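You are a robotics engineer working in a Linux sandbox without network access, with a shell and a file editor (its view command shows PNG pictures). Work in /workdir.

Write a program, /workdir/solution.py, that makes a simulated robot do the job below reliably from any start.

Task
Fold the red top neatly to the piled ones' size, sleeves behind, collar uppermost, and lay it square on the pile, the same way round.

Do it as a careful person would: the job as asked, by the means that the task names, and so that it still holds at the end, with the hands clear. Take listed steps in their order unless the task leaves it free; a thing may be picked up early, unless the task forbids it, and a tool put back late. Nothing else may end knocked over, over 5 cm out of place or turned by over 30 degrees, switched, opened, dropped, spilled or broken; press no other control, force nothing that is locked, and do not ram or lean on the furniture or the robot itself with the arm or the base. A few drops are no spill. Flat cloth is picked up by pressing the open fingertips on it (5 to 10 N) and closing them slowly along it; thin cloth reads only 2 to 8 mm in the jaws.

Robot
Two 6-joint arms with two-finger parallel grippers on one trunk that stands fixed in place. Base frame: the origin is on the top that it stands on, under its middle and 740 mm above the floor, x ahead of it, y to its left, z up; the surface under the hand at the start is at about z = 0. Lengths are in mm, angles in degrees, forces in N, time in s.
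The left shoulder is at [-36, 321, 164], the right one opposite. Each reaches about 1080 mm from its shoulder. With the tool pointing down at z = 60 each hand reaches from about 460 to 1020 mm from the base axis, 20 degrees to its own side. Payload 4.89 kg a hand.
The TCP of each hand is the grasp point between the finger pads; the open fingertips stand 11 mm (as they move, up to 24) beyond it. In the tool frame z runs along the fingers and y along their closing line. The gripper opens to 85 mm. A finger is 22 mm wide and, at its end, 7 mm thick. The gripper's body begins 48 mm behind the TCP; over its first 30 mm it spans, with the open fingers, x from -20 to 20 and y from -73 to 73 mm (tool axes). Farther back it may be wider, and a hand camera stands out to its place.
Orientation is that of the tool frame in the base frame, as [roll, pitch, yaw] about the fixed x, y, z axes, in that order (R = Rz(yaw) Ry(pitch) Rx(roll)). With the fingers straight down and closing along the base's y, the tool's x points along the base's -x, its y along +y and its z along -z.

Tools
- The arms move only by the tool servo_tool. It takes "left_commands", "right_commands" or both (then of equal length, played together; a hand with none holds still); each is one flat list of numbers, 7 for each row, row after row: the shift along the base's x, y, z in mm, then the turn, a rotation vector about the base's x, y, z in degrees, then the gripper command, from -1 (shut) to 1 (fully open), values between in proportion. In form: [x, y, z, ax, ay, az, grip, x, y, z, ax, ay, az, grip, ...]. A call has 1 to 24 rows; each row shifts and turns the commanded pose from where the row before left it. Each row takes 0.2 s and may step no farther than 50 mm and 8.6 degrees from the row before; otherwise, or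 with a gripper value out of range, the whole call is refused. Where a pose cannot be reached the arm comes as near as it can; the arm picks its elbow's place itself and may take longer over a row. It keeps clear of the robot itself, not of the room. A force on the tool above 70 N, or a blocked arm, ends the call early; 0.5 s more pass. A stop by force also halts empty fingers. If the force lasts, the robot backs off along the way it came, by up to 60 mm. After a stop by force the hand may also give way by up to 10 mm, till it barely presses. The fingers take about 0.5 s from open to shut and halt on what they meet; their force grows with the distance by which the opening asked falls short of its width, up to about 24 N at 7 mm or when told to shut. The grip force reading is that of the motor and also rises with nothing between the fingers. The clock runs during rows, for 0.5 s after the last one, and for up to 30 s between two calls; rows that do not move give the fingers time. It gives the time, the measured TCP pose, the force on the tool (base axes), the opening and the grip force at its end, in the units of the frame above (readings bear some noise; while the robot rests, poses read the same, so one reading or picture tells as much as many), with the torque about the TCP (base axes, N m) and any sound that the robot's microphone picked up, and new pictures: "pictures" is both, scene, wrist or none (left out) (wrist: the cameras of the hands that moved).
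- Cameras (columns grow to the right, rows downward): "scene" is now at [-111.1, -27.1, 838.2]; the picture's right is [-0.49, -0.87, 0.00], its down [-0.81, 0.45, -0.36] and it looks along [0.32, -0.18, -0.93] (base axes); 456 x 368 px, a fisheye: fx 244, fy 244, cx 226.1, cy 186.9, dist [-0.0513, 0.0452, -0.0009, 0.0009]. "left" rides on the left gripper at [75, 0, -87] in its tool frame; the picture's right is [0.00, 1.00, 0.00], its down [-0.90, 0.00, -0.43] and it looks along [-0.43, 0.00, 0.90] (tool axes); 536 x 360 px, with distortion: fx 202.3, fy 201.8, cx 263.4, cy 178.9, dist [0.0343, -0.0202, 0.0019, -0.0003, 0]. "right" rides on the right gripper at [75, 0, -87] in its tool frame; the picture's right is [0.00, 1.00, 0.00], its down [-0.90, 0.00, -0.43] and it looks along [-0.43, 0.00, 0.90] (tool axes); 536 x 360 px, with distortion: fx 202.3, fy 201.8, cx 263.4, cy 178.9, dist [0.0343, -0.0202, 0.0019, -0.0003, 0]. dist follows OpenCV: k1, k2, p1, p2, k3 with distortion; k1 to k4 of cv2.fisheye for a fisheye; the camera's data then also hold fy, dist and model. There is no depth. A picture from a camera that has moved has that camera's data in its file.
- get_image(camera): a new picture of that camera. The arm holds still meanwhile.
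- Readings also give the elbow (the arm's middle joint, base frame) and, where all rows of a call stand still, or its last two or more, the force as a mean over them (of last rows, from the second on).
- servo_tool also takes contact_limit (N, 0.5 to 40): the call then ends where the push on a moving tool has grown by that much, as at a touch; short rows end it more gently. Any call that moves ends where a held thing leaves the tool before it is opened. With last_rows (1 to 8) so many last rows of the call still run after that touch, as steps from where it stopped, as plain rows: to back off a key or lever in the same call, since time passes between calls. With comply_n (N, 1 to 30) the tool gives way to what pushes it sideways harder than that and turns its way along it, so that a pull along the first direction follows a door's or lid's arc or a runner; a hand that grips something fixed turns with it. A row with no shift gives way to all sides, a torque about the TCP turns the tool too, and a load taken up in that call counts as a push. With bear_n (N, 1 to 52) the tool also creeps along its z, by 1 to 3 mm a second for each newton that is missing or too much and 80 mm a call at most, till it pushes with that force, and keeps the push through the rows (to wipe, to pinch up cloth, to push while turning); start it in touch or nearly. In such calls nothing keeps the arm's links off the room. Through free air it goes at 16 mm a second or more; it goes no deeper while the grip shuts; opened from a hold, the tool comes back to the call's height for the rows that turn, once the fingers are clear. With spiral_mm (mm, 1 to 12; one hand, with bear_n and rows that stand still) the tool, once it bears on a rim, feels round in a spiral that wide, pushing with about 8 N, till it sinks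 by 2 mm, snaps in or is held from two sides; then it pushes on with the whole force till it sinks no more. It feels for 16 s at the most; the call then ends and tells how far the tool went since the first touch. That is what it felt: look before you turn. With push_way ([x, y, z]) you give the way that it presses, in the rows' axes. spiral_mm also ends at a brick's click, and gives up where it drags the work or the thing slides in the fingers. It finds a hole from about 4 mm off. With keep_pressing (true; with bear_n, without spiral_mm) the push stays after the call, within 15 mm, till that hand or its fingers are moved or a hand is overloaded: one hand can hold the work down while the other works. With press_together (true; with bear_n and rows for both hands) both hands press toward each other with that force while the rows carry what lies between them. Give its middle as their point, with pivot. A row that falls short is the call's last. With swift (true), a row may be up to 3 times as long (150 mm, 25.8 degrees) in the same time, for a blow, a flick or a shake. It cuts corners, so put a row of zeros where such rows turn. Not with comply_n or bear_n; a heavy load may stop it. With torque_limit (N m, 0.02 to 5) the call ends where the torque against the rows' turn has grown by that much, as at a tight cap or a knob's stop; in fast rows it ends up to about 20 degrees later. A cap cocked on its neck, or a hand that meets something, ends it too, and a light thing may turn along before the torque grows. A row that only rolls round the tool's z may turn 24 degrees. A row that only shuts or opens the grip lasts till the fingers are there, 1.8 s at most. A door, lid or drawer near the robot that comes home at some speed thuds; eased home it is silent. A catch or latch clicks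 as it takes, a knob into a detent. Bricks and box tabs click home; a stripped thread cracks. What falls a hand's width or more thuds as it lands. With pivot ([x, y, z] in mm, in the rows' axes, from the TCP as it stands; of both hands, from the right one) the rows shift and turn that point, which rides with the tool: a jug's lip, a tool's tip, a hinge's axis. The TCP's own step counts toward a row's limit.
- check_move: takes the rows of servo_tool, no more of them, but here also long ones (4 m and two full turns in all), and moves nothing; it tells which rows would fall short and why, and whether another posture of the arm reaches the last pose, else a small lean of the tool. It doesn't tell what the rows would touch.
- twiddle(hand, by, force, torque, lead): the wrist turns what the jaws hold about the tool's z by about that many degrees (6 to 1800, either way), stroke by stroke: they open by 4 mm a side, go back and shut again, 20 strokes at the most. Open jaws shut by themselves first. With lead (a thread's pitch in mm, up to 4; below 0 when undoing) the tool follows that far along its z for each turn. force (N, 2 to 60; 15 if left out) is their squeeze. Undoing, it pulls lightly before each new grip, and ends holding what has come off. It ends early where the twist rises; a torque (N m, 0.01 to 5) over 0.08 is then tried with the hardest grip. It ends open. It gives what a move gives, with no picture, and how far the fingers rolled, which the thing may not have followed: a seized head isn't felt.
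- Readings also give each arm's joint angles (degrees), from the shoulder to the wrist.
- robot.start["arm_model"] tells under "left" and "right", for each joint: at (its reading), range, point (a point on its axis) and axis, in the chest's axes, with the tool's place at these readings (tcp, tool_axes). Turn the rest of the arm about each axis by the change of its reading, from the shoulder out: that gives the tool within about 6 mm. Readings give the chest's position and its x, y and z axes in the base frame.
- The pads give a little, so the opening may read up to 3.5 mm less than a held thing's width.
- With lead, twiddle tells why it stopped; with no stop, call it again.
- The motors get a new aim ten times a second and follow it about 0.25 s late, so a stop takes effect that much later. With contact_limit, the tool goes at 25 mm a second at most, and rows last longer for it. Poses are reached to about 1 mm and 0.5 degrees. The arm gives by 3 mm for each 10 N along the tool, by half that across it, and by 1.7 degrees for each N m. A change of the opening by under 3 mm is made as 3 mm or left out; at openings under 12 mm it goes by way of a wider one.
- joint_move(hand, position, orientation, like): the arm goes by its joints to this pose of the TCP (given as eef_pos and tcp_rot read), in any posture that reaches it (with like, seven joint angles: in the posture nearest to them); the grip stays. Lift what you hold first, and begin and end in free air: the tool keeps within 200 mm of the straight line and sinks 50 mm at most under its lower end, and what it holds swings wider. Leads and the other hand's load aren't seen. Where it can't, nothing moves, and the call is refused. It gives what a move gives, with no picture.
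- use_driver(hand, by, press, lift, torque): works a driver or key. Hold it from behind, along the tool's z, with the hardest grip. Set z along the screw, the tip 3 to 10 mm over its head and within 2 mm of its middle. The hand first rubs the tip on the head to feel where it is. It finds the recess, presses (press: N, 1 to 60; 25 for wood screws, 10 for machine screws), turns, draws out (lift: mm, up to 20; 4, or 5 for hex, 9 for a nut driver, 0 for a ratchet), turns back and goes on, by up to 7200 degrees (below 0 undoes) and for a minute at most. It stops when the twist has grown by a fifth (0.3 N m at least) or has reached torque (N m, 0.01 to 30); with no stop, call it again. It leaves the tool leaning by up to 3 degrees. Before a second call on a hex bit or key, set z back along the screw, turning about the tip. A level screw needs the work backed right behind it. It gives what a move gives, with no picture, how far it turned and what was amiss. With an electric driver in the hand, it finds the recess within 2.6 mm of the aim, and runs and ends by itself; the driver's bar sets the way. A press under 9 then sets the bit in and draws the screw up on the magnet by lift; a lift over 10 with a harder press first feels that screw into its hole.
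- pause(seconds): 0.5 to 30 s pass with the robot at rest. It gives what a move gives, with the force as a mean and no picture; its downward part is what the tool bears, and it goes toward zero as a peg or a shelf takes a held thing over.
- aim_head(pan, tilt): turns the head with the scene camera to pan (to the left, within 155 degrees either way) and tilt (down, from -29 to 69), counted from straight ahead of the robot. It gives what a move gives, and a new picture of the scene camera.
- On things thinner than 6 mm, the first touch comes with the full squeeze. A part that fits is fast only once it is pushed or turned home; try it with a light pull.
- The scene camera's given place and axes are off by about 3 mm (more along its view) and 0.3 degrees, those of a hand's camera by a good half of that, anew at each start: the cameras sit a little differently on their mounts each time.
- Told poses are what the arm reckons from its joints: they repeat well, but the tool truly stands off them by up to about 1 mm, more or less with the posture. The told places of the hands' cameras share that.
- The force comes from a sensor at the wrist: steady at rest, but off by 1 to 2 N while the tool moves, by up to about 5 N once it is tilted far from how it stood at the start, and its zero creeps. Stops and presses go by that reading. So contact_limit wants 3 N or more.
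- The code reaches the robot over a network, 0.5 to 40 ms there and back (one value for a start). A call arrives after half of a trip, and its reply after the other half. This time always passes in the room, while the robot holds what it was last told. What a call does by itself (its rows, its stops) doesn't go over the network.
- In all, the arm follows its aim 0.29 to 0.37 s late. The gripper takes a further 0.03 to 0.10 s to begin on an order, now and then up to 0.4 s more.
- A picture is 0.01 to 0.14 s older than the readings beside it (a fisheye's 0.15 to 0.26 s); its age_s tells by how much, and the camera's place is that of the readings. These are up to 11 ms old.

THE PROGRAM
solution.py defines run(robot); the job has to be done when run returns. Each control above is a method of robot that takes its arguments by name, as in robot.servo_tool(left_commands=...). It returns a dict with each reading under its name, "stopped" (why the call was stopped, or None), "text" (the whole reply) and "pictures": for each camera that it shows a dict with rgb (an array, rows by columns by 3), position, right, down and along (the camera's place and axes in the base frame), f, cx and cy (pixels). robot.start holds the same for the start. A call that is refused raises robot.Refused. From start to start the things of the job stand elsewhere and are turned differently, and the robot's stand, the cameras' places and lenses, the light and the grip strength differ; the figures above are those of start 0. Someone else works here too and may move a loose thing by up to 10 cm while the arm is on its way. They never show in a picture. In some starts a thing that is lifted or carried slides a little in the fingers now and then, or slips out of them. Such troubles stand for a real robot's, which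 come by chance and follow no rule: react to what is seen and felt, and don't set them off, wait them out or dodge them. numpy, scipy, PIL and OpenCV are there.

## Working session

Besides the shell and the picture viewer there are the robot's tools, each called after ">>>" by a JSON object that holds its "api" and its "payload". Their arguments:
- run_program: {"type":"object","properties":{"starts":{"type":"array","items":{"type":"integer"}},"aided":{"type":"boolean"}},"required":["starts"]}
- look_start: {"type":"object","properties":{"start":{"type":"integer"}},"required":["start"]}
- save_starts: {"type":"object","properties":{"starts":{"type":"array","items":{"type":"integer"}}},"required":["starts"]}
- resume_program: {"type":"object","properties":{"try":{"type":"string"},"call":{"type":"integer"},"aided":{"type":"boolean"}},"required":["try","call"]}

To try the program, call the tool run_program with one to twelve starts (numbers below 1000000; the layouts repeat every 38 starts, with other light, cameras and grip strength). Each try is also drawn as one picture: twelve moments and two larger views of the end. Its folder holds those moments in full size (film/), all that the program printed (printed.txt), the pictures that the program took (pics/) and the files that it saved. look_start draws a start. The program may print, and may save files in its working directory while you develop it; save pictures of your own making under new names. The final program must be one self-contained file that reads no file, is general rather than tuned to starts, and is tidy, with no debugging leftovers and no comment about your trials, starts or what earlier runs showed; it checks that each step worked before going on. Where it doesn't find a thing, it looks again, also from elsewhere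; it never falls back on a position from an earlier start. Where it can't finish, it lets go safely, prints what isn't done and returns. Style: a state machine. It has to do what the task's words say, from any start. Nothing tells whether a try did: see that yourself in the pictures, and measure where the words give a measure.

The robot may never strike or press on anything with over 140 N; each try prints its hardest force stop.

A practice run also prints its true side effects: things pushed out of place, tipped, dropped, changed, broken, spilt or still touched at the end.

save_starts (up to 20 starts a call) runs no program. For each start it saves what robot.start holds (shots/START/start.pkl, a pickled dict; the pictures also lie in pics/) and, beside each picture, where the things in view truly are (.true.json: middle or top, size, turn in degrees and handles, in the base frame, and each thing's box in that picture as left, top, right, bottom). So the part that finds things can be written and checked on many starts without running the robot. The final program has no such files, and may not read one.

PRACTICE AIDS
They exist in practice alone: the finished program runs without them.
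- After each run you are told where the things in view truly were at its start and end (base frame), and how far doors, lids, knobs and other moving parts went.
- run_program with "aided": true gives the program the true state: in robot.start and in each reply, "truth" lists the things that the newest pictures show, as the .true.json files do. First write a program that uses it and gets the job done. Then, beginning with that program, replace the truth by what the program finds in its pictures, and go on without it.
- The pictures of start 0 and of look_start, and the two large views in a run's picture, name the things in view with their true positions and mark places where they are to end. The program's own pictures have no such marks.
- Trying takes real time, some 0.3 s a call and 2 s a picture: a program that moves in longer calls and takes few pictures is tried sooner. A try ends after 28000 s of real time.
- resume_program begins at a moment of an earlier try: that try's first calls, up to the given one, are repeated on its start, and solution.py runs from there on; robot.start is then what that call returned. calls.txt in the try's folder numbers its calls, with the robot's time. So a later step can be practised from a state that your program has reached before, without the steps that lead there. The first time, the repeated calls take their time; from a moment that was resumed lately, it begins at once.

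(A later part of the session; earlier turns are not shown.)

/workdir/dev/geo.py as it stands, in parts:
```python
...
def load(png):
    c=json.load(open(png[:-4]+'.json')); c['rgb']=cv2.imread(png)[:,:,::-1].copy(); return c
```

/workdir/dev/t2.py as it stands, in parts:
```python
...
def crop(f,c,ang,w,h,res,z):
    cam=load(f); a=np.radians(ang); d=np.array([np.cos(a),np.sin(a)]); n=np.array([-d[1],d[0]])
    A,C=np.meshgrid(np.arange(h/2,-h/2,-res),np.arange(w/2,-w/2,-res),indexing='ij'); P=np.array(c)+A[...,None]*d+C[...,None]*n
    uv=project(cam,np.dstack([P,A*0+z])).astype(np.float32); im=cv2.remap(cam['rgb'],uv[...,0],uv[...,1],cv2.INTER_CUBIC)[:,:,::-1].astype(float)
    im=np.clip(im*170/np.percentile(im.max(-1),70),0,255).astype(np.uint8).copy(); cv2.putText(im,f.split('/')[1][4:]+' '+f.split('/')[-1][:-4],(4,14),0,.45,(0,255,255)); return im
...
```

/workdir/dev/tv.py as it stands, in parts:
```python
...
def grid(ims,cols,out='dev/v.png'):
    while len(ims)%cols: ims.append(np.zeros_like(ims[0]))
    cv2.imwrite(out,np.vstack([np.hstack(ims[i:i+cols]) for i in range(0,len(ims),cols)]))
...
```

View /workdir/dev/v.png

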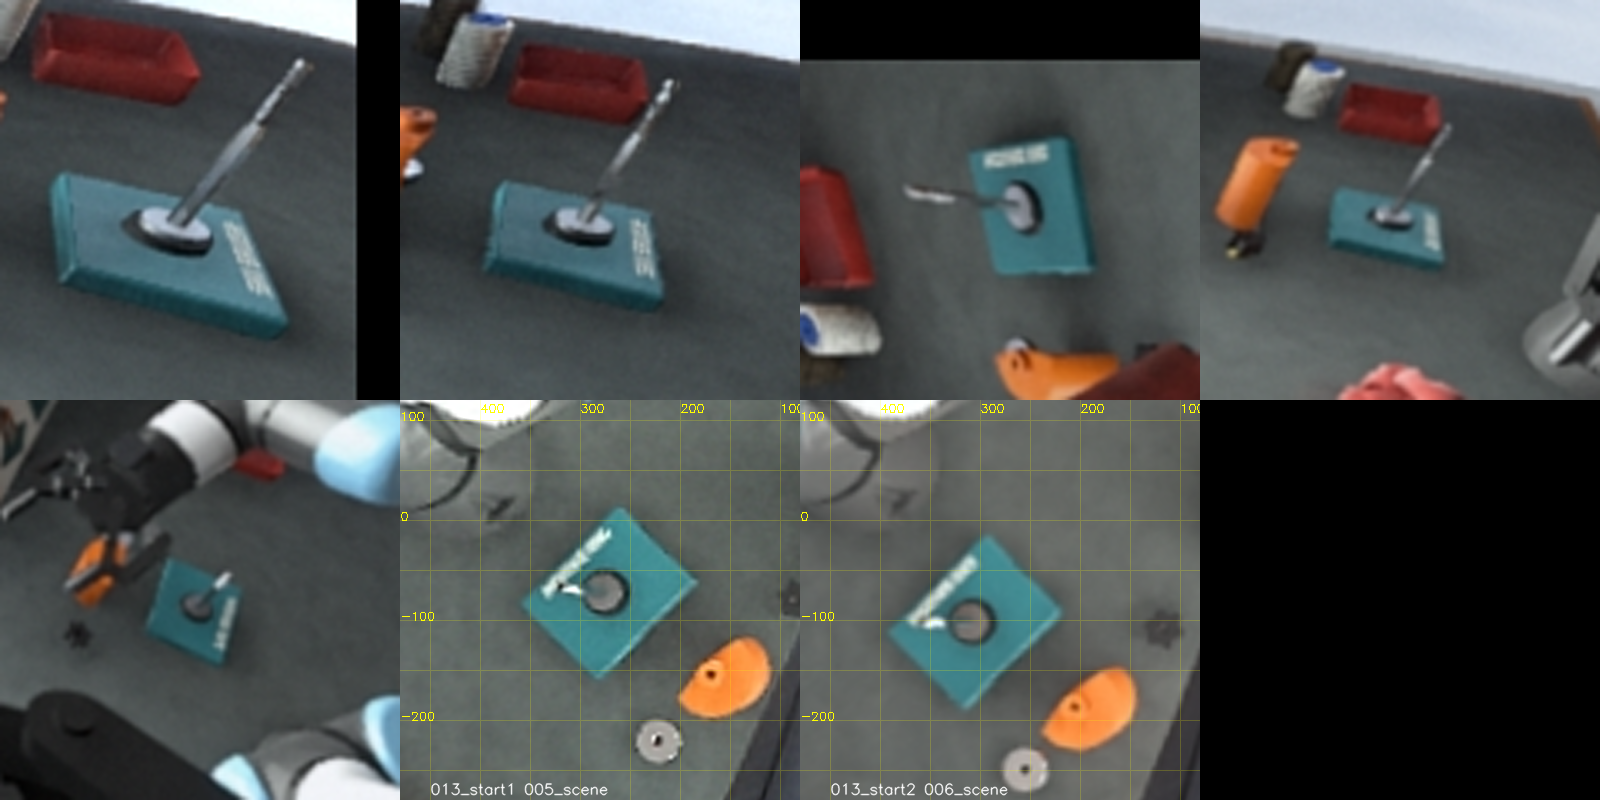

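```bash
cd /workdir; cat > dev/p1.py <<'E'
import sys,glob,json; sys.path.insert(0,'dev')
from t2 import *
def en(im,sig=10):
    im=im.astype(np.float32); m=(im[...,0]>1.25*im[...,2]); g=np.log(im.sum(-1)+10)
    b=cv2.GaussianBlur(g*m,(0,0),sig)/(cv2.GaussianBlur(m*1.0,(0,0),sig)+1e-3)
    e=np.clip(128+(g-b)*900,0,255)*m
    return np.vstack([im.astype(np.uint8),np.dstack([e]*3).astype(np.uint8)])
ims=[]
for s in (1,2,3,6,10,14,16,17,21,26,28,33):
    b={t['name']:t for t in json.load(open(f'shots/{s}/pics/000_scene.true.json'))['things']}['folded blue thermal top']
    f=sorted(glob.glob(f'runs/013_start{s}/pics/*right.png')); f=[g for g in f if '000' not in g][0]
    ims.append(en(crop(f,b['centre'][:2],b['yaw']+90,260,260,1.,50)))
grid(ims,6)
E
python3 dev/p1.py
```

```text
(no output)
```

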